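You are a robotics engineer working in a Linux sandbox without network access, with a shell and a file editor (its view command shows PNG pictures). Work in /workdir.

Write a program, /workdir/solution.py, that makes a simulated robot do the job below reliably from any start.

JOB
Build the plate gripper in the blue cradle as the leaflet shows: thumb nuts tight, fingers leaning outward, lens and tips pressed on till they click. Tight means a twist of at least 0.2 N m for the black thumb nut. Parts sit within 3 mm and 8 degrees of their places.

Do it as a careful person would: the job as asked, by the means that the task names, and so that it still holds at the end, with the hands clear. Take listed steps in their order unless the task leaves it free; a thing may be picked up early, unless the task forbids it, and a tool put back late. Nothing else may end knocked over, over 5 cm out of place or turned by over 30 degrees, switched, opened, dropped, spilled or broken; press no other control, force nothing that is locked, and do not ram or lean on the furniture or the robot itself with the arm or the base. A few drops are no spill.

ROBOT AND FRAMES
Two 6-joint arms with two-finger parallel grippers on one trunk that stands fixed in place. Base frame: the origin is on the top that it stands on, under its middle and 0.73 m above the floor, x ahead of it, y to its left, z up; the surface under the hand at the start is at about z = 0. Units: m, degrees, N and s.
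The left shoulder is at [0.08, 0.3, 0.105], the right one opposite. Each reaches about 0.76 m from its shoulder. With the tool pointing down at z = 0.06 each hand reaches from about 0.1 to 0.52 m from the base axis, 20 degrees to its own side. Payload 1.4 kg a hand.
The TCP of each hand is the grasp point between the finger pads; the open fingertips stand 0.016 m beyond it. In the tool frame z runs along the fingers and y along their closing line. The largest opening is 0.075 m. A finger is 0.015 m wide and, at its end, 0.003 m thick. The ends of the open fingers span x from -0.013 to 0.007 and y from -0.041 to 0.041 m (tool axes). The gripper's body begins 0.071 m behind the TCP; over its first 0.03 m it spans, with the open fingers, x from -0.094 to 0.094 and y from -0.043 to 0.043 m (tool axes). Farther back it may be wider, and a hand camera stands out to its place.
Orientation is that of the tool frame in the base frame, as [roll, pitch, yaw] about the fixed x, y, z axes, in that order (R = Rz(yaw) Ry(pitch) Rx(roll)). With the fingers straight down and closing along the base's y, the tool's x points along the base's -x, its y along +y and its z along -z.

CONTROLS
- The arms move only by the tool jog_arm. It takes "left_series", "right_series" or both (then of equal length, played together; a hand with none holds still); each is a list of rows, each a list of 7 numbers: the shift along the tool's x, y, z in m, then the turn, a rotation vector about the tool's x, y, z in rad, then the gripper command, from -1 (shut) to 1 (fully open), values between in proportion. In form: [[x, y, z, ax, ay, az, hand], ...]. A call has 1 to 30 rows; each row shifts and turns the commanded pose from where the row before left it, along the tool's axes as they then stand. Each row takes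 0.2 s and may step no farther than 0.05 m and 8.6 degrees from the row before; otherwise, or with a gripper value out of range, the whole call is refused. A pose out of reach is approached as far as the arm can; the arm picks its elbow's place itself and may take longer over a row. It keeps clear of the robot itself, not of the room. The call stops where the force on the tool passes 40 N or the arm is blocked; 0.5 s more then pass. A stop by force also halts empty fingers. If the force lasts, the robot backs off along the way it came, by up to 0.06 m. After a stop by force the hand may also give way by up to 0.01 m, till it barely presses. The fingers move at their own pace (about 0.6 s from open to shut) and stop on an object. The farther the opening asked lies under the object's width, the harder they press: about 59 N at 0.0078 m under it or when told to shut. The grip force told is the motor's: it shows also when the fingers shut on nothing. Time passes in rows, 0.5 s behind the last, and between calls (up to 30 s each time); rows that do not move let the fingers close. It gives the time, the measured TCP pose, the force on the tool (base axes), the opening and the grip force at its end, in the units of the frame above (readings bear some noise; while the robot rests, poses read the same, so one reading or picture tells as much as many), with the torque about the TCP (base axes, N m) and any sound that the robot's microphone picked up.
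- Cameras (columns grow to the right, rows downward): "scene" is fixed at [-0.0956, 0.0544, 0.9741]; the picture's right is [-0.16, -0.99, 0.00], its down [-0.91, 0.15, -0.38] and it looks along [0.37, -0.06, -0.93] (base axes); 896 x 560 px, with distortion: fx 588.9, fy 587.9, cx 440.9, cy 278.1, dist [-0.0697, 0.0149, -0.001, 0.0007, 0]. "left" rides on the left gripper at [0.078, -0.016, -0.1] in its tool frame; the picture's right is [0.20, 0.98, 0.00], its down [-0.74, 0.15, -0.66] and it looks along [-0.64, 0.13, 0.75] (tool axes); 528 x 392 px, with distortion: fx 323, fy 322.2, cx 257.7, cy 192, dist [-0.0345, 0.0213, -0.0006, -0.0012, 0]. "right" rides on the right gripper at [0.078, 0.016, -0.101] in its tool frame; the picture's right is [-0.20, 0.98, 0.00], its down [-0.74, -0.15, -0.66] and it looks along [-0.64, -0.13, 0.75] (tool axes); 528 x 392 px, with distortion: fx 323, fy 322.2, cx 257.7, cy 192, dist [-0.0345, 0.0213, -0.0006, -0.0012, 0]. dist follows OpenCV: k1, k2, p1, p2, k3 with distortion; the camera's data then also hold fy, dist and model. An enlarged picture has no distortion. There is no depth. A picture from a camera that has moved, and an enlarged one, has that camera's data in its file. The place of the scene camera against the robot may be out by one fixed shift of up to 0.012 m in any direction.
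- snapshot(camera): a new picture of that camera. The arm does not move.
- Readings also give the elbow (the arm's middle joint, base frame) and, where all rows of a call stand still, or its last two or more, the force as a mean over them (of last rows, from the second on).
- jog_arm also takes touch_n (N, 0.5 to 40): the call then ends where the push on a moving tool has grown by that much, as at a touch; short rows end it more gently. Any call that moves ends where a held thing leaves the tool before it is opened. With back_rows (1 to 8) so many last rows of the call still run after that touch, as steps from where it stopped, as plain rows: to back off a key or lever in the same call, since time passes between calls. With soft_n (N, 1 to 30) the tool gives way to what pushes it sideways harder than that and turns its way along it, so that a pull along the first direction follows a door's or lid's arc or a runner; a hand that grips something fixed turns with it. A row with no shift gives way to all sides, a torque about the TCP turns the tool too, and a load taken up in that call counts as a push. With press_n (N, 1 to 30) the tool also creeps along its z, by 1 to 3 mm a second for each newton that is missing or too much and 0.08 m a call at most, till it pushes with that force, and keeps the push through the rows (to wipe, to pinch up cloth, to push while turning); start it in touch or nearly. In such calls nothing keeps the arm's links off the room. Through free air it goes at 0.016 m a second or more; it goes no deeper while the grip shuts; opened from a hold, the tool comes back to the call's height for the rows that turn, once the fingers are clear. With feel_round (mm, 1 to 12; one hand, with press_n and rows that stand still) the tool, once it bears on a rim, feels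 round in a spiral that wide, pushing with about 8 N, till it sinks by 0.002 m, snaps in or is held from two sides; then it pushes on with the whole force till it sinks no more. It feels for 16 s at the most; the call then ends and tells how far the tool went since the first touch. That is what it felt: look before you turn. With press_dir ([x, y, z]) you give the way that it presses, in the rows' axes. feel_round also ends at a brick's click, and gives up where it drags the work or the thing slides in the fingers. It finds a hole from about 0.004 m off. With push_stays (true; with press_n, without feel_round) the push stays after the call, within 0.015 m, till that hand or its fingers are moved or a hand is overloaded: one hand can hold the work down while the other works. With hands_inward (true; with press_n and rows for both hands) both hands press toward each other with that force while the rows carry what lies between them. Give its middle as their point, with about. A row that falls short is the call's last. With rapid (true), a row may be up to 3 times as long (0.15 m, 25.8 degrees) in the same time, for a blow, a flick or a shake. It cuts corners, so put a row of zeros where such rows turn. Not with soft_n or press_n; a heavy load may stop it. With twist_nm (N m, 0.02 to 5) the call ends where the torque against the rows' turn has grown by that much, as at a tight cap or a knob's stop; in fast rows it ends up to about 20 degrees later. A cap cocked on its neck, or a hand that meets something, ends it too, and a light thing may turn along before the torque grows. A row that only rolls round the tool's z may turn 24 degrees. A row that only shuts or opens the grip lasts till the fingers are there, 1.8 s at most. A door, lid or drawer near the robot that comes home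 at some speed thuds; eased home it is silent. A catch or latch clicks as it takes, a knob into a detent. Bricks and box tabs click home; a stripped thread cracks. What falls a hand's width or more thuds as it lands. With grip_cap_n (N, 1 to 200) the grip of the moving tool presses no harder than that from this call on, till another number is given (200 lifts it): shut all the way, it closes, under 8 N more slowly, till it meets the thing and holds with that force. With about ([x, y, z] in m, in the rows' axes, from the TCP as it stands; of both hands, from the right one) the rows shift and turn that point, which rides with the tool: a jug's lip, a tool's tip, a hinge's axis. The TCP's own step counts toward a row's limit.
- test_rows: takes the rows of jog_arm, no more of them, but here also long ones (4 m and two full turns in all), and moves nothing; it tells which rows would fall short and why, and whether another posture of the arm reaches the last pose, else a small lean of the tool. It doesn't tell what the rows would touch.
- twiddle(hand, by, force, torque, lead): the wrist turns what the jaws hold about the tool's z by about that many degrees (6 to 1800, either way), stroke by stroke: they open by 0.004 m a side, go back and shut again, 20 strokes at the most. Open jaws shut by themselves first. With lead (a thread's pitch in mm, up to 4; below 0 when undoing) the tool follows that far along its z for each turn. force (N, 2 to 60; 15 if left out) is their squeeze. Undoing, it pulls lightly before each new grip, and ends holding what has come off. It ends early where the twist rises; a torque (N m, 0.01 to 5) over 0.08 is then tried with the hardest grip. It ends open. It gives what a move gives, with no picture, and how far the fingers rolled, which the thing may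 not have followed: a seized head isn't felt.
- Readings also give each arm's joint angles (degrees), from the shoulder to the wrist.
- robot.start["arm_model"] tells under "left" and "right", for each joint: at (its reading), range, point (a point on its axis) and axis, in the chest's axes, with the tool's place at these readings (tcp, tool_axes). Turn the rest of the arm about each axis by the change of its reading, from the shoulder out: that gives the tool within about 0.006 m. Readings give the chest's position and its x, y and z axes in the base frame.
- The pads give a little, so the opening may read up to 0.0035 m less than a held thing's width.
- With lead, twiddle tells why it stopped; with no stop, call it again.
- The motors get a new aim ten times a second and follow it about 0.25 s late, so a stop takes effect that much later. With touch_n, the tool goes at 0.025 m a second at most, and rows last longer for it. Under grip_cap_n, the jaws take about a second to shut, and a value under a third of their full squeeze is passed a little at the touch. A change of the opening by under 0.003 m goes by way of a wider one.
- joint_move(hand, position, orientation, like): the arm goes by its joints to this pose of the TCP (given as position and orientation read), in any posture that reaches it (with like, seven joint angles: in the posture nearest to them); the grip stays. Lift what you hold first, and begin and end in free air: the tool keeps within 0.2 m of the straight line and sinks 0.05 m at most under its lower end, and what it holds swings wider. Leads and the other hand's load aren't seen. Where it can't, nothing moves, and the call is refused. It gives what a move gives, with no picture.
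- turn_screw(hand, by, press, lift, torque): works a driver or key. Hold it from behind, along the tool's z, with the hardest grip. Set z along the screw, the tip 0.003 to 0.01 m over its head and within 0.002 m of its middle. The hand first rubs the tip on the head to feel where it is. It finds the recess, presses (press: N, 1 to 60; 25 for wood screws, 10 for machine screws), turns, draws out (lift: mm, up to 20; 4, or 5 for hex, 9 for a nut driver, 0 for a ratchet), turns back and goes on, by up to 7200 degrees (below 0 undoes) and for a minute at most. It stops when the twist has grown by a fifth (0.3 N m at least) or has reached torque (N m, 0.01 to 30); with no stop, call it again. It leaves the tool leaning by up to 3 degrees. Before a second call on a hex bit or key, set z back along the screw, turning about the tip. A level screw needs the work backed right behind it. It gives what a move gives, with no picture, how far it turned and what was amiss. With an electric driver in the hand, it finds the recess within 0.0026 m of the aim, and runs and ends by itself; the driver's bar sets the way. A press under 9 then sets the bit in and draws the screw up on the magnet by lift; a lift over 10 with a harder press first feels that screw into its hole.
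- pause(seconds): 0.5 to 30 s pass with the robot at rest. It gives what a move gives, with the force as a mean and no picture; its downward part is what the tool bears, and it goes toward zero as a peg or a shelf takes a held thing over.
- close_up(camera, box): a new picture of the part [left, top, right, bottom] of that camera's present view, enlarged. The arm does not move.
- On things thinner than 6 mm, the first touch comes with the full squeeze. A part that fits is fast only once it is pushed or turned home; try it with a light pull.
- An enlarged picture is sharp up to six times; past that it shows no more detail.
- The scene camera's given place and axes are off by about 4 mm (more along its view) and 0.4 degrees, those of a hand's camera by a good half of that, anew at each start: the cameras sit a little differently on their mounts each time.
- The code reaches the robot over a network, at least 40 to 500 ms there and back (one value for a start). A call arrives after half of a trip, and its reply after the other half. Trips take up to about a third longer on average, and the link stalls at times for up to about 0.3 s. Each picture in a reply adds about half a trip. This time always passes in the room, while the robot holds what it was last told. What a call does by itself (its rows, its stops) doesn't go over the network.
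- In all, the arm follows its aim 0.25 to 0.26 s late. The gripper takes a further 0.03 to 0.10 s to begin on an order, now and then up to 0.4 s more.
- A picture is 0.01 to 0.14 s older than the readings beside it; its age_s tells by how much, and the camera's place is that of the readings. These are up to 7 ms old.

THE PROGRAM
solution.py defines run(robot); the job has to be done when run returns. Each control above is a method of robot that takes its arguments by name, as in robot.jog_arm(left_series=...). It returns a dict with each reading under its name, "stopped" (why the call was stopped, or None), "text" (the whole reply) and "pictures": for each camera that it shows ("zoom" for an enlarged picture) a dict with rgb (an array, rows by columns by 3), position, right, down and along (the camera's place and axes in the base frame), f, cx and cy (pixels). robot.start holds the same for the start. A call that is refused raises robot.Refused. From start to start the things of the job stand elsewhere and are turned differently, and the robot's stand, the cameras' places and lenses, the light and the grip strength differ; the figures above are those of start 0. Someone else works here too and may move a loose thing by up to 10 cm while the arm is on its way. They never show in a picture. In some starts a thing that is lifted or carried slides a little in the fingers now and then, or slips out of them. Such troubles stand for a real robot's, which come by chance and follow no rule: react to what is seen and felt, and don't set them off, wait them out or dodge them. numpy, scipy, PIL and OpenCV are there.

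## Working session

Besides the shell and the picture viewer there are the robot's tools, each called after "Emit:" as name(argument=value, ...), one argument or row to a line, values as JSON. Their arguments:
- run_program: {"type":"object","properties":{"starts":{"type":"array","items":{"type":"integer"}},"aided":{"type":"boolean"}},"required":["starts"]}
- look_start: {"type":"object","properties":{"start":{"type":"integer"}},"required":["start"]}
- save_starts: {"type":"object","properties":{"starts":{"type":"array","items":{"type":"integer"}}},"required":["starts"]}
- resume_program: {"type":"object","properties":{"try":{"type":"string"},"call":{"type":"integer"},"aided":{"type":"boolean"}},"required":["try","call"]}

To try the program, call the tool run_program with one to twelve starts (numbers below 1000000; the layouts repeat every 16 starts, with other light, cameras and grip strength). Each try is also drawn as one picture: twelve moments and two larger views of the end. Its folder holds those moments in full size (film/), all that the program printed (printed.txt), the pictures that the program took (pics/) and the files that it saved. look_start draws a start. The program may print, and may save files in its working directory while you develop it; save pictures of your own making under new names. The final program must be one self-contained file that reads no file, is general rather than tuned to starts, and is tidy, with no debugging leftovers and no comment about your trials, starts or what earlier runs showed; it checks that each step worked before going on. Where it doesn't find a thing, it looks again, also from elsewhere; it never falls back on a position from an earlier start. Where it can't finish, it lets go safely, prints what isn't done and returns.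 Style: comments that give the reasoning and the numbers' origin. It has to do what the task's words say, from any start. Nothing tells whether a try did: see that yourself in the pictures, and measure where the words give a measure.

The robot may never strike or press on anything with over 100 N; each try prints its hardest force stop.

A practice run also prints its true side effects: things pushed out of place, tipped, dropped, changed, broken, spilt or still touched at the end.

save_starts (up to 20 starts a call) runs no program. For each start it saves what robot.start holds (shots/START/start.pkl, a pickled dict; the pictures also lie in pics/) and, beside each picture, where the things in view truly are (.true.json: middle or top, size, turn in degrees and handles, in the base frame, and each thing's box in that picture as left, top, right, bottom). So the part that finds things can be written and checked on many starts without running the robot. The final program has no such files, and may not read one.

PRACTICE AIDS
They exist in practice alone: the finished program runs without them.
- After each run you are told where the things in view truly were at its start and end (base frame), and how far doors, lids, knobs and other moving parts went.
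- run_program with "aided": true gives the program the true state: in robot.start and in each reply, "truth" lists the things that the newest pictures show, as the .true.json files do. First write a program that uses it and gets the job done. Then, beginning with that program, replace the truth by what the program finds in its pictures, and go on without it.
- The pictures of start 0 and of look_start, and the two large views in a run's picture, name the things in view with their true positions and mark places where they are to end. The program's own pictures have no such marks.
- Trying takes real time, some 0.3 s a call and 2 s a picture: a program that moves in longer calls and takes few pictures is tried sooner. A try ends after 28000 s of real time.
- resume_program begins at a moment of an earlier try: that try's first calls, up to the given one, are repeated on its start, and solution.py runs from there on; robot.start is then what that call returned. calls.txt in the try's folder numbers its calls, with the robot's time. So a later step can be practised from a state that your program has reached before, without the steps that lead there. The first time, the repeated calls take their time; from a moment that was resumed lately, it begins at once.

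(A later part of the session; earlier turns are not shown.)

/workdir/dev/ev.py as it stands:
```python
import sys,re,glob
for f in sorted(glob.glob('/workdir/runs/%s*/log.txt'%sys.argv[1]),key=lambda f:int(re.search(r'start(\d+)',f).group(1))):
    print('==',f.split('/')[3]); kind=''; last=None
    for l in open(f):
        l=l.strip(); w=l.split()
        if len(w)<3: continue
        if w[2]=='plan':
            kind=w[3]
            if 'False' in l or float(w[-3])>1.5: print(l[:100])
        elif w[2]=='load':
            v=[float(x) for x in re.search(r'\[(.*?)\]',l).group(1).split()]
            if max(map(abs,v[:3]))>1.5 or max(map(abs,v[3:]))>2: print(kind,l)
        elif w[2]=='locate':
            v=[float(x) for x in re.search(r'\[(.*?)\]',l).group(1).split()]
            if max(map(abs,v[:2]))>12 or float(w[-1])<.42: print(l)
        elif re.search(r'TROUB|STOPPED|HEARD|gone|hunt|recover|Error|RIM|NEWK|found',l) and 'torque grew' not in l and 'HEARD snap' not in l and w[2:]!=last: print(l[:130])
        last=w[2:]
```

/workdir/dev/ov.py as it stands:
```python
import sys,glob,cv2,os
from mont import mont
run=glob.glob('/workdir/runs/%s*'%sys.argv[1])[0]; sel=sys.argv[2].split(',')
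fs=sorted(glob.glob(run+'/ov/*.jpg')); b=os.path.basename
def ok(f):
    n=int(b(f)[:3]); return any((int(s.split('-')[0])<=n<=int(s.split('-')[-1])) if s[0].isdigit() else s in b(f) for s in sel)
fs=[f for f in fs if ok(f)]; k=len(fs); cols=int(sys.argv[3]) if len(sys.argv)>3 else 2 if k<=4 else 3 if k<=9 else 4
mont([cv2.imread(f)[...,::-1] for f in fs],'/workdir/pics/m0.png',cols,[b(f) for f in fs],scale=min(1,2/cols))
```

```bash
cd /workdir/dev; for s in 13 29 45 61; do echo == $s; grep -A8 "at pinch\|at drag" ../runs/038_start$s/log.txt | cut -c1-150 | head -12; ls ../runs/038_start$s/ov | tail -12 | tr '\n' ' '; done; grep -n -A22 "def drag\|def pinch" src_037/k_hand.py | head -40; cat ../src/c_vision.py ../src/b_shape.py
```

```text
== 13
94 303 at pinch [-1.57  0.68 -2.86  0.03  0.1   0.37] [-0.25  0.07  2.85]
95 304 gripped 18.50 17.00 11.20
96 309 dragged [ 3.07 10.15 -2.2   0.75 -1.28  1.11] [5.79 1.54 1.88] 15.60
99 314 plan tip right (0, 10.5, 17, 0, 52, 0) False 7.72 0.68 31.00
102 340 locate tip [-1.2  -0.12  0.54 -0.04  0.04  0.  ] 0.69
102 340 plan tip right (0, 10.5, 17, 0, 52, 0) False 7.63 0.68 31.00
104 340 locate tip [-1.65 -0.12  0.64  0.04  0.01 -0.  ] 0.69
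105 363     trim [ 0.05 -0.17 -2.22 -0.1   0.11  0.03] [0.   0.76 0.   0.   0.14 0.  ]
108 368     trim [-0.29 -0.03 -5.24 -0.08  0.05  0.02] [0.   0.   0.96 0.   0.   0.  ]
079_lookat.jpg 080_lookclose.jpg 084_lookat.jpg 086_lookat.jpg 088_lookat.jpg 092_locate.jpg 097_dragged.jpg 102_locate.jpg 104_locate.jpg 115_hand.jpg 124_locate.jpg 132_hand.jpg == 29
96 324 at pinch [-0.57 -1.39 -2.38  0.01  0.12  0.03] [-0.6  -0.34  3.87]
97 325 gripped 16.40 17.00 10.40
98 328 NEWKEYS {'stopped in row 12 (right hand)': 'the held thing left the tool; the commanded pose is now the measured one'}
98 328 STOPPED stopped in row 12 (right hand): the held thing left the tool; the commanded pose is now the measured one
98 328 TROUBLE stopped in row 12 (right hand): the held thing left the tool; the commanded pose is now the measured one
100 333 plan tip right (0, 10.5, 17, 40, 64, 0) False 35.47 0.70 31.00
102 344 gone tip [ 0.74 -0.18  0.  ] 0.15 0.85
102 344 hunt ['tip'] [ 0.74 -0.18  0.  ]
105 350 hunt ['tip'] [ 0.77 -0.1   0.  ]
116_lookat.jpg 117_lookclose.jpg 120_lookat.jpg 121_lookclose.jpg 124_locate.jpg 133_hand.jpg 141_lookat.jpg 142_lookclose.jpg 144_lookat.jpg 145_lookclose.jpg 147_lookat.jpg 148_lookclose.jpg == 45
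85 261 at pinch [-0.92 -0.03 -2.53 -0.13  0.06 -0.01] [-0.14 -0.4   3.13]
86 262 gripped 17.80 17.00 8.10
87 268 dragged [ 4.43  7.36 -0.92  0.93 -1.54  1.24] [5.15 1.23 1.9 ] 16.20
90 272 plan tip right (0, 2.5, 17, 0, 48, 0) False 6.08 0.67 31.00
93 294 locate tip [-1.85  0.15  0.82  0.09  0.   -0.  ] 0.69
93 294 plan tip right (0, 2.5, 17, 0, 48, 0) False 6.04 0.67 31.00
96 316 locate tip [-1.56 -0.15  0.72  0.03 -0.11 -0.  ] 0.69
97 319     trim [-0.11  0.18 -1.79  0.1  -0.05  0.  ] [ 0.    0.62  0.    0.   -0.17  0.  ]
98 320     trim [-0.12  0.1  -1.44 -0.   -0.04 -0.04] [0.  0.5 0.  0.  0.  0. ]
071_lookat.jpg 072_lookclose.jpg 077_lookat.jpg 078_lookclose.jpg 080_lookat.jpg 083_locate.jpg 088_dragged.jpg 093_locate.jpg 096_locate.jpg 103_hand.jpg 112_locate.jpg 117_hand.jpg == 61
90 284 at pinch [-2.88 -0.33 -3.34 -0.18  0.66 -0.02] [-1.06 -0.34  4.26]
91 286 gripped 18.30 17.00 8.10
92 291 dragged [-3.09  9.29 -9.81  0.83  0.31  1.2 ] [4.71 1.74 1.32] 16.10
95 295 plan tip right (0, 2.5, 17, 0, 48, 0) False 6.05 0.67 31.00
97 317 gone tip [ 0.7  -0.17  0.  ] 0.20 0.81
97 317 hunt ['tip'] [ 0.7  -0.17  0.  ]
101 329 hunt ['tip'] [ 0.66 -0.27  0.  ]
104 339 hunt ['tip'] [ 0.78 -0.12  0.  ]
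107 346 plan finger right (0, 5, 24, 0, 40, 180) False 4.33 0.61 38.00
103_lookat.jpg 104_lookclose.jpg 106_lookat.jpg 107_lookclose.jpg 110_locate.jpg 119_hand.jpg 127_lookat.jpg 128_lookclose.jpg 130_lookat.jpg 131_lookclose.jpg 133_lookat.jpg 134_lookclose.jpg from b_shape import *  # build: skip


# ----------------------------------------------------------------------------
# Seeing: a shape is laid over a picture and moved till its edges lie on the
# picture's edges. Logarithms of the colours make that independent of the light.
# ----------------------------------------------------------------------------

OPPONENT = np.array([[.33, .8, -.45], [.34, -.8, -.45], [.33, 0, .9]], np.float32)


class View:
    """A picture without distortion, the camera's pose and the things that block its sight."""

    def __init__(self, picture, camera, hiders=()):
        self.rgb, self.f = picture["rgb"], picture["f"]
        self.c = np.array([picture["cx"], picture["cy"]], float)
        self.cache = {}
        self.place(camera, hiders)

    def place(self, camera, hiders):
        self.camera, self.hiders = camera, list(hiders)
        self.eye, self.to_camera = camera[:3, 3], inv(camera)

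    def px(self, X):
        X = move(self.to_camera, X)
        return X[..., :2] / np.maximum(X[..., 2:], 1e-3) * self.f + self.c

    def ray(self, u):
        d = (np.asarray(u, float) - self.c) / self.f
        return np.concatenate([d, np.ones_like(d[..., :1])], -1) @ self.camera[:3, :3].T

    def ground(self, u, z=0.0):
        d = self.ray(u)
        return self.eye + d * (z - self.eye[2]) / np.minimum(d[..., 2:], -1e-3)

    def shows(self, X, hiders=()):
        u = self.px(X)
        ok = ((u > 2) & (u < np.array(self.rgb.shape[1::-1]) - 3)).all(1)
        for shape, T in self.hiders + list(hiders):
            i, back = np.flatnonzero(ok), inv(T)
            ok[i] = ~shape.hides(move(back, X[i]), move(back, self.eye))
        return ok

    def mask(self, things, grow=0):
        """The pixels that the (shape, pose) pairs cover."""
        mask = np.zeros(self.rgb.shape[:2], np.uint8)
        for shape, T in things:
            for solid in shape.solids:
                X = move(T, solid)
                ahead = move(self.to_camera, X)[:, 2] > .005
                if ahead.sum() > 2:
                    u = np.round(self.px(X[ahead])).clip(-2e4, 2e4).astype(np.int32)
                    cv2.fillConvexPoly(mask, cv2.convexHull(u), 1)
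        change = cv2.dilate if grow > 0 else cv2.erode
        return change(mask, np.ones((2 * abs(grow) + 1,) * 2, np.uint8)) > 0

    def gradient(self, blur):
        if blur not in self.cache:
            F = cv2.GaussianBlur(np.log(self.rgb.astype(np.float32) + 25) @ OPPONENT, (0, 0), blur)
            k = np.sqrt(blur * blur + .6) * 2.5 / 8  # a sharp step then reads as its height
            self.cache[blur] = [cv2.Sobel(F, cv2.CV_32F, a, 1 - a, scale=k) for a in (1, 0)]
        return self.cache[blur]

    def forget(self):
        """Free the memory of all but the masks."""
        self.cache = {key: value for key, value in self.cache.items() if key in ("colours", "room")}

    def peaks(self, u, n, reach, blur):
        """Offsets and strengths (0 to 1) of the edges along the normals n through the pixels u."""
        k = np.arange(-reach - 1, reach + 2)
        where = (u[:, None] + k[None, :, None] * n[:, None]).astype(np.float32)
        gx, gy = (cv2.remap(g, where, None, cv2.INTER_LINEAR) for g in self.gradient(blur))
        nx, ny = n.astype(np.float32).T[:, :, None, None]
        across, along = ((gx * nx + gy * ny) ** 2).sum(2), ((gx * ny - gy * nx) ** 2).sum(2)
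        g = np.sqrt(across)
        left, mid, right = g[:, :-2], g[:, 1:-1], g[:, 2:]
        top = (mid >= left) & (mid > right)
        offset = k[1:-1] + np.where(top, .5 * (left - right) / np.minimum(left - 2 * mid + right, -1e-9), 0)
        aligned = (across / (across + along + 1e-9))[:, 1:-1] ** 6
        return offset, top * mid * mid / (mid * mid + .06 ** 2) * aligned  # 6 % contrast counts half

    def responses(self, step):
        """Blurred edge strength for eight directions, on a grid of so many pixels."""
        if ("responses", step) not in self.cache:
            gx, gy = self.gradient(1.3)
            xx, xy, yy = (gx * gx).sum(2), (gx * gy).sum(2), (gy * gy).sum(2)
            maps = []
            for a in np.arange(8) * np.pi / 8:
                p = (xx * np.cos(a) ** 2 + xy * np.sin(2 * a) + yy * np.sin(a) ** 2).astype(np.float32)
                p = cv2.dilate(p / (p + .08 ** 2) * (p / (xx + yy + 1e-9)) ** 3, np.ones((3, 3)))
                maps.append(cv2.GaussianBlur(p, (0, 0), .6 * step)[::step, ::step])
            self.cache["responses", step] = np.array(maps)
        return self.cache["responses", step]


class Edges:
    """The edge points of a shape that a view shows, and how they move with the shape."""

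    def __init__(self, view, shape, T, hiders=()):
        eye = move(inv(T), view.eye)
        i, outline = shape.visible(eye)
        X = move(T, shape.points(eye, i))
        ok = view.shows(X, hiders)
        self.seen = shape.share[i[ok]].sum() / max(shape.share[i].sum(), 1e-9)
        self.i, self.outline, self.X = i[ok], outline[ok], X[ok]
        Y = move(view.to_camera, self.X)
        D = shape.D[self.i] @ (view.to_camera @ T)[:3, :3].T
        t = D[:, :2] - Y[:, :2] / Y[:, 2:] * D[:, 2:]
        self.weight = np.minimum(np.linalg.norm(t, axis=1) * shape.share[self.i], 1.3)
        self.u, self.n = view.px(self.X), unit(t)[:, ::-1] * [-1, 1]
        g = np.c_[self.n, -(self.n * Y[:, :2]).sum(1) / Y[:, 2]] * view.f / Y[:, 2:]
        self.g = g @ view.camera[:3, :3].T  # pixels across the edge for each metre of shift

    def jacobian(self, origin):
        return np.c_[self.g, np.cross(self.X - origin, self.g)]


def loose(xy, z, tilt, yaw):
    """Information matrix of a pose that is known within so many mm and degrees."""
    return np.diag(1 / np.array([xy * MM, xy * MM, z * MM, tilt * DEG, tilt * DEG, yaw * DEG]) ** 2)


def fit(views, body, T, prior, widths=(5, 3, 2, 1.3, .9), hiders=(), anchor=None):
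    """Pose, score (share of edges found, 0 to 1) and information matrix of the best fit.

    The body is a shape, or a list of shapes with their poses in it. Each edge
    point is drawn to the picture's edges within a width that shrinks from round
    to round; the prior holds the pose near the anchor.
    """
    anchor = T if anchor is None else anchor
    members = body if isinstance(body, list) else [(body, np.eye(4))]
    for width in widths:
        origin, sets, placed = T[:3, 3], [], [(shape, T @ offset) for shape, offset in members]
        for view, member in itertools.product(views, placed):
            e = Edges(view, *member, list(hiders) + [m for m in placed if m is not member])
            if len(e.i):
                found = view.peaks(e.u, e.n, int(2.5 * width + 2), .7 if width < 2.5 else 1.3)
                sets.append((e.jacobian(origin), e.weight, *found))
        if sum(len(s[0]) for s in sets) < 8:
            return T, 0.0, np.zeros((6, 6))
        J, weight, offset, strength = map(np.concatenate, zip(*sets))
        away, x = gap(anchor, T), np.zeros(6)
        for _ in range(6):
            pull = strength * np.exp(-.5 * ((offset - (J @ x)[:, None]) / width) ** 2)
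            total = pull.sum(1)
            w = total / (total + .15) * weight * .25 / width ** 2  # neighbours err alike: four count as one
            H = (J.T * w) @ J
            x = np.linalg.solve(H + prior, J.T @ (w * (pull * offset).sum(1) / (total + 1e-9)) - prior @ away)
        T = nudge(T, origin, x)
    hit = (strength * np.exp(-.5 * (offset - (J @ x)[:, None]) ** 2)).max(1)
    return T, hit @ weight / weight.sum(), H


def slide(view, shape, T, reach, hiders=(), step=3):
    """Best shift of a shape across the picture within reach pixels: the shift and its score."""
    e = Edges(view, shape, T, hiders)
    if len(e.i) < 8:
        return np.zeros(2), 0.0
    maps, r = view.responses(step), int(reach // step) + 1
    padded = view.cache.get(("padded", step, r))
    if padded is None:
        padded = view.cache["padded", step, r] = np.pad(maps, ((0, 0), (r, r + 1), (r, r + 1)))
    windows = np.lib.stride_tricks.sliding_window_view(padded, (2 * r + 1,) * 2, (1, 2))
    direction = np.round(np.arctan2(e.n[:, 1], e.n[:, 0]) / np.pi * 8).astype(int) % 8
    x, y = np.round(e.u / step).astype(int).T
    weight = (e.weight * (1 + e.outline)).astype(np.float32)
    score = np.tensordot(weight / weight.sum(), windows[direction, y, x], 1)
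    y, x = np.unravel_index(score.argmax(), score.shape)
    return step * np.array([x - r, y - r]), float(score.max())


def slid(view, shape, T, shift):
    """The pose moved level by that shift in the picture."""
    centre = move(T, shape.centre)
    return shifted(T, view.ground(view.px(centre) + shift, centre[2]) - centre)


def span(view, shape, T):
    """The shape's size in the picture, in pixels."""
    return 2 * shape.radius * view.f / np.linalg.norm(move(T, shape.centre) - view.eye)


def search(view, shape, poses, reach, prior, hiders=(), keep=3):
    """The best fit that starts from any of the poses, shifted by up to reach metres."""
    size = span(view, shape, poses[0])
    step = int(np.clip(min(size, size * .045 / shape.radius) / 36, 2, 7))
    pixels = size * reach / (2 * shape.radius)
    trials = [(*slide(view, shape, T, pixels, hiders, step), T) for T in poses]
    trials.sort(key=lambda trial: -trial[1])
    widths = [w for w in (8, 5, 3, 2, 1.3, .9) if w < 1.7 * step]
    fits = [fit([view], shape, slid(view, shape, T, shift), prior, widths, hiders) for shift, _, T in trials[:keep]]
    return max(fits, key=lambda f: f[1])
from a_kin import *  # build: skip


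# ----------------------------------------------------------------------------
# Shapes. A shape is a list of lofts: convex cross-sections stacked along z,
# solid (+1) or cut away (-1), with edges rounded by some radius. All in mm.
# ----------------------------------------------------------------------------

def rect(x, y, sx, sy, z, r=0):
    arc = np.arange(5) * 22.5 if r else [0]
    return np.array([[x + a * (sx / 2 - r) + r * np.cos((90 * k + t) * DEG),
                      y + b * (sy / 2 - r) + r * np.sin((90 * k + t) * DEG), z]
                     for k, (a, b) in enumerate(((1, 1), (-1, 1), (-1, -1), (1, -1))) for t in arc])


def lathe(profile, x=0, y=0, sign=1, rho=0):
    """A round loft from (diameter, height) pairs."""
    n = 32 if max(d for d, _ in profile) > 10.7 else 16
    t = np.arange(n) * 2 * np.pi / n
    circle = np.c_[np.cos(t), np.sin(t), 0 * t] * (1 + (np.pi / n) ** 2 / 3) / 2  # same mean radius
    return [circle * d + [x, y, z] for d, z in profile], sign, rho


def box(x, sx, sy, z0, z1, r=0, chamfer=0, rho=0, y=0):
    top = [rect(x, y, sx - 2 * chamfer, sy - 2 * chamfer, z1, r)] if chamfer else []
    return [rect(x, y, sx, sy, z0, r), rect(x, y, sx, sy, z1 - chamfer, r)] + top, 1, rho


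def peg(x, d, z0, z1, chamfer=0, rho=0, y=0):
    top = [(d - 2 * chamfer, z1)] if chamfer else []
    return lathe([(d, z0), (d, z1 - chamfer)] + top, x, y, 1, rho)


def slot(x, sx, sy, z0, z1, chamfer=0):
    return box(x, sx, sy, z0, z1, 0, chamfer)[0][:2] + (
        [rect(x, 0, sx + 2 * chamfer, sy + 2 * chamfer, z1)] if chamfer else []), -1, 0


def bore(x, d, z0, z1, chamfer):
    return lathe([(d, z0), (d, z1 - chamfer), (d + 2 * chamfer, z1)], x, sign=-1)


class Shape:
    """Points along a shape's edges, and the planes that bound its convex pieces."""

    def __init__(self, lofts, spacing, counts=None):
        edges, planes, signs, self.first, self.solids, self.lofts = [], [], [], [], [], lofts
        for sections, sign, rho in lofts:
            S = np.array(sections) * MM
            after = np.roll(S, -1, 1)
            N = unit(np.cross(after[1:] - S[:-1], S[1:] - after[:-1]))
            up = np.tile(EZ, (S.shape[1], 1))
            radius = np.full(len(up), rho * MM)
            for i in range(len(S)):
                below = sign * (N[i - 1] if i else -up)
                edges.append(np.c_[S[i], after[i], below, sign * N[i] if i < len(N) else up, radius])
            for i, n in enumerate(N):
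                edges.append(np.c_[S[i], S[i + 1], sign * np.roll(n, 1, 0), sign * n, radius])
                self.first.append(sum(map(len, planes)))
                signs.append(sign)
                caps = [[0, 0, -1, -S[i, 0, 2]], [0, 0, 1, S[i + 1, 0, 2]]]
                planes.append(np.r_[np.c_[n, (n * S[i]).sum(1)], caps])
                if sign > 0:
                    self.solids.append(np.r_[S[i], S[i + 1]])
        self.planes, self.signs = np.concatenate(planes).astype(np.float32), np.array(signs, np.float32)
        E = np.concatenate(edges)
        length = np.linalg.norm(E[:, 3:6] - E[:, :3], axis=1) / (spacing * MM)
        self.counts = np.maximum(1, np.round(length)).astype(int) if counts is None else counts
        t = np.concatenate([(np.arange(c) + .5) / c for c in self.counts])
        self.share = np.repeat(length / self.counts, self.counts)
        E = np.repeat(E, self.counts, 0)
        self.P = E[:, :3] + t[:, None] * (E[:, 3:6] - E[:, :3])
        self.D, self.N1, self.N2, self.rho = unit(E[:, 3:6] - E[:, :3]), E[:, 6:9], E[:, 9:12], E[:, 12]
        self.cos = (self.N1 * self.N2).sum(1)
        self.crease = self.cos < .89  # facets of a round face meet at under 27 degrees
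        self.corners = np.concatenate(self.solids)
        self.centre = (self.corners.min(0) + self.corners.max(0)) / 2
        self.radius = np.linalg.norm(self.corners - self.centre, axis=1).max()

    def thickness(self, X, eye):
        """How much material lies between the points X and the eye."""
        n, d = self.planes[:, :3], self.planes[:, 3]
        a = X.astype(np.float32) @ n.T - d
        slope = a - (n @ eye.astype(np.float32) - d)
        slope[np.abs(slope) < 1e-9] = 1e-9
        t = a / slope
        enter = np.maximum.reduceat(np.where(slope > 0, t, 0), self.first, 1).clip(0, 1)
        leave = np.minimum.reduceat(np.where(slope > 0, 1, t), self.first, 1).clip(0, 1)
        return np.maximum(leave - enter, 0) @ self.signs * np.linalg.norm(X - eye, axis=1)

    def hides(self, X, eye):
        ray = unit(X - eye)
        i = np.flatnonzero(np.linalg.norm(np.cross(self.centre - eye, ray), axis=1) < self.radius)
        hidden = np.zeros(len(X), bool)
        if len(i):
            hidden[i] = self.thickness(X[i], eye) > .3 * MM
        return hidden

    def visible(self, eye):
        """The edge points seen from the eye, and which of them are on an outline."""
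        front1, front2 = ((N * (eye - self.P)).sum(1) > 0 for N in (self.N1, self.N2))
        i = np.flatnonzero(np.where(self.crease, front1 | front2, front1 ^ front2))
        i = i[self.thickness(self.P[i] + unit(self.N1[i] + self.N2[i]) * .1 * MM, eye) < .15 * MM]
        return i, (front1 ^ front2)[i]

    def points(self, eye, i):
        """Where those edge points show, given the rounding of the edges."""
        v, N1, N2 = unit(eye - self.P[i]), self.N1[i], self.N2[i]
        f1, f2 = (N1 * v).sum(1)[:, None], (N2 * v).sum(1)[:, None]
        n = np.where(f1 * f2 < 0, np.abs(f2) * N1 + np.abs(f1) * N2, N1 + N2)
        return self.P[i] + self.rho[i, None] * (unit(n) - (N1 + N2) / np.maximum(1 + self.cos[i, None], .3))
```

```bash
cd /workdir; grep -H "STOPPED.*left the tool" runs/*/log.txt | grep -v "^runs/03[3-9]" | cut -c1-100; grep -H "recover: lost" runs/*/log.txt | grep -v "^runs/03[3-9]"; sed -n '/^11[2-9]\|^12[0-9]/p' runs/040_start52/log.txt | cut -c1-150; cd dev; python ev.py 032 | grep -v "hunt\|plan" | cut -c1-140 | head -70
```

```text
runs/029_start4/log.txt:69 181 STOPPED stopped in row 9 (left hand): the held thing left the tool; t
runs/029_start4/log.txt:115 269 STOPPED stopped in row 11 (right hand): the held thing left the tool
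runs/032_start4/log.txt:304 785 STOPPED stopped in row 10 (left hand): the held thing left the tool;
runs/040_start125/log.txt:93 290 STOPPED stopped in row 10 (right hand): the held thing left the too
runs/040_start52/log.txt:118 321 STOPPED stopped in row 9 (right hand): the held thing left the tool
runs/032_start4/log.txt:304 785 recover: lost slider [0.34 0.1  0.09]
runs/040_start125/log.txt:93 290 recover: lost tip [ 0.74 -0.14 -0.  ]
runs/040_start52/log.txt:118 321 recover: lost housing [0.19 0.08 0.08]
112 312     trim [-0.48  0.06 -7.22  0.43 -0.34  0.23] [ 0.23  0.    1.48 -1.09  0.    0.  ]
113 313     trim [ 0.08  0.97  3.16 -0.32 -0.07  0.2 ] [ 0.    0.   -0.68  0.17  0.   -0.15]
114 315     trim [-0.26  1.56 -0.39 -0.07 -0.21 -0.03] [ 0.    0.    0.   -0.32 -0.18  0.18]
115 316 at grasp [ 0.56  0.67  0.51  0.77  0.14 -0.04] [ 0.2 -0.1  0.5]
116 318 gripped 51.70 52.00 54.80
117 318 in hand [-0.52  0.5   0.78  0.05  0.28 -0.05] 0.66
118 321 NEWKEYS {'stopped in row 9 (right hand)': 'the held thing left the tool; the commanded pose is now the measured one'}
118 321 STOPPED stopped in row 9 (right hand): the held thing left the tool; the commanded pose is now the measured one
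118 321 TROUBLE stopped in row 9 (right hand): the held thing left the tool; the commanded pose is now the measured one
118 321 recover: lost housing [0.19 0.08 0.08]
120 322 hunt ['housing'] [0.19 0.08 0.  ]
122 325 plan housing right (0, 8, 52, 0, 8, 0) True 0.10 66.00 59.00
125 329 locate housing [ 0.15  0.13 -0.21  0.27 -0.1   0.04] 0.72
125 329     trim [-0.04  0.12 -0.44  0.91 -0.47 -0.02] [ 0.    0.    0.3  -0.89  0.    0.  ]
127 335     trim [-0.17 -0.1  -5.7   0.19 -0.29  0.  ] [ 0.    0.    1.17 -0.78  0.    0.  ]
128 336     trim [ 0.01  0.52  3.46 -0.61  0.09  0.  ] [ 0.    0.   -0.73  0.51  0.    0.  ]
129 337 at grasp [ 0.07 -1.18 -0.6   0.25  0.07 -0.01] [-0.3 -0.6 -0.5]
== 032_start4
65 174 gone tip [ 0.03 -0.12  0.  ] 0.04 0.00
82 232 gone finger [ 0.11 -0.15 -0.  ] 0.12 1.00
82 232 gone tip [ 0.03 -0.12 -0.  ] 0.13 0.00
motor 134 399 load [-0.39 -1.33 -2.99 -3.02  0.59 -0.55] 0.65 0.68
210 568 gone nut [-0.    0.17  0.  ] 0.22 1.00
226 631 NEWKEYS {'left hand out of reach, approached as far as the arm can': "row 2 (row 2: the arm would meet the robot's body; s
226 631 TROUBLE the arm fell short
304 785 NEWKEYS {'stopped in row 10 (left hand)': 'the held thing left the tool; the commanded pose is now the measured one'}
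304 785 STOPPED stopped in row 10 (left hand): the held thing left the tool; the commanded pose is now the measured one
304 785 TROUBLE stopped in row 10 (left hand): the held thing left the tool; the commanded pose is now the measured one
304 785 recover: lost slider [0.34 0.1  0.09]
507 1228 NEWKEYS {'right hand out of reach, approached as far as the arm can': "row 1 (row 1: the arm would meet the robot's body;
507 1228 TROUBLE the arm fell short
671 1595 NEWKEYS {'heard': 'snap'}
709 1664 TROUBLE the arm fell short
== 032_start11
491 1285 NEWKEYS {'heard': 'snap'}
== 032_start12
500 1129 NEWKEYS {'heard': 'snap'}
511 1162 gone finger [ 0.51  0.17 -0.  ] 0.11 0.19
== 032_start13
528 1191 NEWKEYS {'heard': 'snap'}
650 1436 TROUBLE neither hand can bring the finger tip to its place
== 032_start14
552 1336 TROUBLE the lamp lens does not lie in the jaws as it should
579 1387 NEWKEYS {'heard': 'snap'}
619 1466 NEWKEYS {'right hand out of reach, approached as far as the arm can': "row 8 (row 8: the arm would meet the robot's body;
619 1466 TROUBLE the arm fell short
625 1477 TROUBLE the arm fell short
631 1490 TROUBLE the arm fell short
== 032_start15
487 1149 NEWKEYS {'heard': 'snap'}
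== 032_start16
lens 541 1354 load [-0.62 -0.18  0.32 -0.91  2.87 -0.29] 0.65 0.76
548 1374 NEWKEYS {'heard': 'snap'}
== 032_start17
housing 104 264 load [ 0.24  0.3  -6.31  0.66 -0.36 -0.08] 0.66 0.65
419 999 locate nut [-0.6   1.24 -0.03  0.06 -0.01  0.  ] 0.41
436 1042 locate nut [ 0.6  -0.81 -0.09 -0.07 -0.2  -0.  ] 0.41
446 1066 locate nut [-0.51  0.06 -0.08 -0.16  0.11  0.  ] 0.41
483 1140 NEWKEYS {'heard': 'snap'}
== 032_start19
138 360 gone slider [ 0.29 -0.23  0.  ] 0.06 0.00
552 1336 NEWKEYS {'heard': 'snap'}
== 032_start21
194 459 TROUBLE the jaws came down on something beside the crank disc
lens 560 1284 load [-0.02  0.05  0.54 -0.08 -2.5  -0.37] 0.60 0.68
571 1306 NEWKEYS {'heard': 'snap'}
```

```bash
cd /workdir/dev; python ov.py 040_start109 85-88,121-126 3; cat ../src/f_table.py; grep "^8[5-9]\|^12[0-6]" ../runs/040_start109/log.txt | cut -c1-150
```

```text
from e_arm import *  # build: skip


# ----------------------------------------------------------------------------
# Colours and the table. Colours are ratios of red to green and of green to
# blue, taken against the brown table, which cancels each camera's cast.
# ----------------------------------------------------------------------------

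TABLE_TINT = np.array([.18, .22])
HUES = {"red": (-30, 22), "orange": (38, 67), "gold": (67, 100), "green": (125, 180), "blue": (-160, -110)}


def colours(view):
    """Masks of the view's pixels by colour; 'plain' is all that has no hue and is not bare table."""
    if "colours" not in view.cache:
        L = np.log(cv2.GaussianBlur(view.rgb, (0, 0), .9).astype(np.float32) + 10)
        tint, light = L[..., :2] - L[..., 1:], L.mean(2)
        free = ~view.mask(view.hiders, 4)
        pixels = np.dstack(np.meshgrid(*map(np.arange, view.rgb.shape[1::-1])))
        near = np.linalg.norm(view.ground(pixels) - view.eye, axis=2) < .42
        brown = free & (np.linalg.norm(tint - TABLE_TINT, axis=2) < .17) & (tint.sum(2) > .15)
        sample = brown & near if (brown & near).sum() > 9000 else brown if brown.sum() > 9000 else free | True
        reddest = sample & (tint.sum(2) >= np.median(tint.sum(2)[sample]))  # the walls are paler
        a, b = np.moveaxis(tint - (np.median(tint[reddest], 0) if brown.sum() > 9000 else TABLE_TINT), 2, 0)
        light -= np.median(light[reddest])
        vivid, hue = np.hypot(a, b) > np.where(a + b < 0, .5, .3), np.arctan2(b, a) / DEG
        masks = {name: free & vivid & (hue > low) & (hue <= high) for name, (low, high) in HUES.items()}
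        gx, gy = view.gradient(.7)
        edgy = (gx * gx + gy * gy).sum(2) > .06 ** 2
        masks["black"] = free & ~vivid & (light < -.65)
        masks["table"] = free & ~vivid & ~edgy & (a + b > -.15) & (light > -.65) & (light < .4)
        masks["pale"] = free & ~vivid & (a + b < -.15) & (light > -.1)
        masks["plain"] = free & ~masks["table"] & ~(cv2.dilate(vivid.astype(np.uint8), np.ones((7, 7))) > 0)
        masks["free"] = free
        view.cache["colours"] = masks
        view.forget()
    return view.cache["colours"]


CELL = .005
GRID = np.dstack(np.meshgrid(np.arange(-.3, 1, CELL), np.arange(-.9, .8, CELL), [0.0], indexing="ij"))
BOARD_WIDTH, STAND_DEPTH, BOARD_LEAN = .42, .193, pose(spin(1, 30 * DEG))  # the leaflet is an A3 sheet on a stand
BOARD = Shape([box(.5, 1, 420, 4, 300)], 5)  # its white face
SCREEN = Shape([box(5, 16, 432, 0, 305)], 50)  # what it may hide, its place being known within 6 mm


def ground_map(views, colour):
    """How many of the views show that colour where each cell of the table's plane lies."""
    count = np.zeros(GRID.shape[:2], np.float32)
    for view in views:
        mask = colours(view)[colour].astype(np.uint8)
        if colour == "table":  # only the large piece in the foreground, not a like patch of wall behind an edge
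            n, label, stats, _ = cv2.connectedComponentsWithStats(cv2.erode(mask, np.ones((3, 3))), connectivity=4)
            mask = (label > 0) & (stats[:, 4] > 150)[label]
        seen = cv2.remap(mask.astype(np.uint8), view.px(GRID).astype(np.float32), None, cv2.INTER_NEAREST)
        count += seen * (np.linalg.norm(GRID - view.eye, axis=2) < .85)
    return count


def find_leaflet(views, table, pale):
    """Pose of the middle of the leaflet's lower edge (x leads into it), and how well it matched.

    Its stand leaves a gap of its own size in the bare table: pale at the front, with table before and beside it.
    """
    bare, paper = (table > pale / 2).astype(np.float32), (pale > table).astype(np.float32)
    x, y = np.meshgrid(*[np.arange(-54, 55) * CELL] * 2, indexing="ij")

    def mean(cells, area):
        return cv2.filter2D(cells, -1, (area / area.sum()).astype(np.float32), borderType=cv2.BORDER_CONSTANT)

    best = (-1, None)
    for yaw in np.arange(-80, 81, 2) * DEG:
        u, v = x * np.cos(yaw) + y * np.sin(yaw), np.abs(y * np.cos(yaw) - x * np.sin(yaw)) - BOARD_WIDTH / 2
        front, beside = (v < 0) & (u < 0) & (u > -.02), (v > 0) & (v < .03) & (u > 0) & (u < .06)
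        score = (mean(bare, front) + mean(bare, beside) + mean(paper - bare, (v < 0) & (u > 0) & (u < .02))) / 3
        score -= mean(bare, (v < 0) & (u > 0) & (u < .12))
        i = np.unravel_index(score.argmax(), score.shape)
        best = max(best, (score[i], flat(*GRID[i][:2], yaw)), key=lambda b: b[0])
    T = fit(views, BOARD, best[1] @ BOARD_LEAN, loose(8, .5, .3, 2), (8, 5, 3, 2, 1.5))[0] @ inv(BOARD_LEAN)
    return level(T), best[0]
85 270 plan tip right (0, 10.5, 17, 40, 64, 0) fetch 8.16 0 0
87 282 gone tip [ 0.75 -0.14 -0.  ] 0.21 0.77
87 282 hunt ['tip'] [ 0.75 -0.14 -0.  ]
89 289 plan motor right (0, 19, 28, 0, 8, 0) True 0.10 42.00 35.00
120 341   inspect assembly [-0.23  3.49  0.73  0.31 -0.    0.46] 0.52
120 341   inspect [ 0.31 -0.37  0.04 -0.44 -0.23 -0.15] 0.66 [ 0.34 -0.41  0.15 -0.61 -0.35 -0.14] 0.66
120 341 plan tip right (0, 10.5, 17, 40, 64, 0) fetch 9.21 0 0
123 353 gone tip [ 0.75 -0.14 -0.  ] 0.26 0.39
123 353 hunt ['tip'] [ 0.75 -0.14 -0.  ]
125 359 plan housing right (0, 8, 52, 0, 8, 0) True 0.13 66.00 59.00
```

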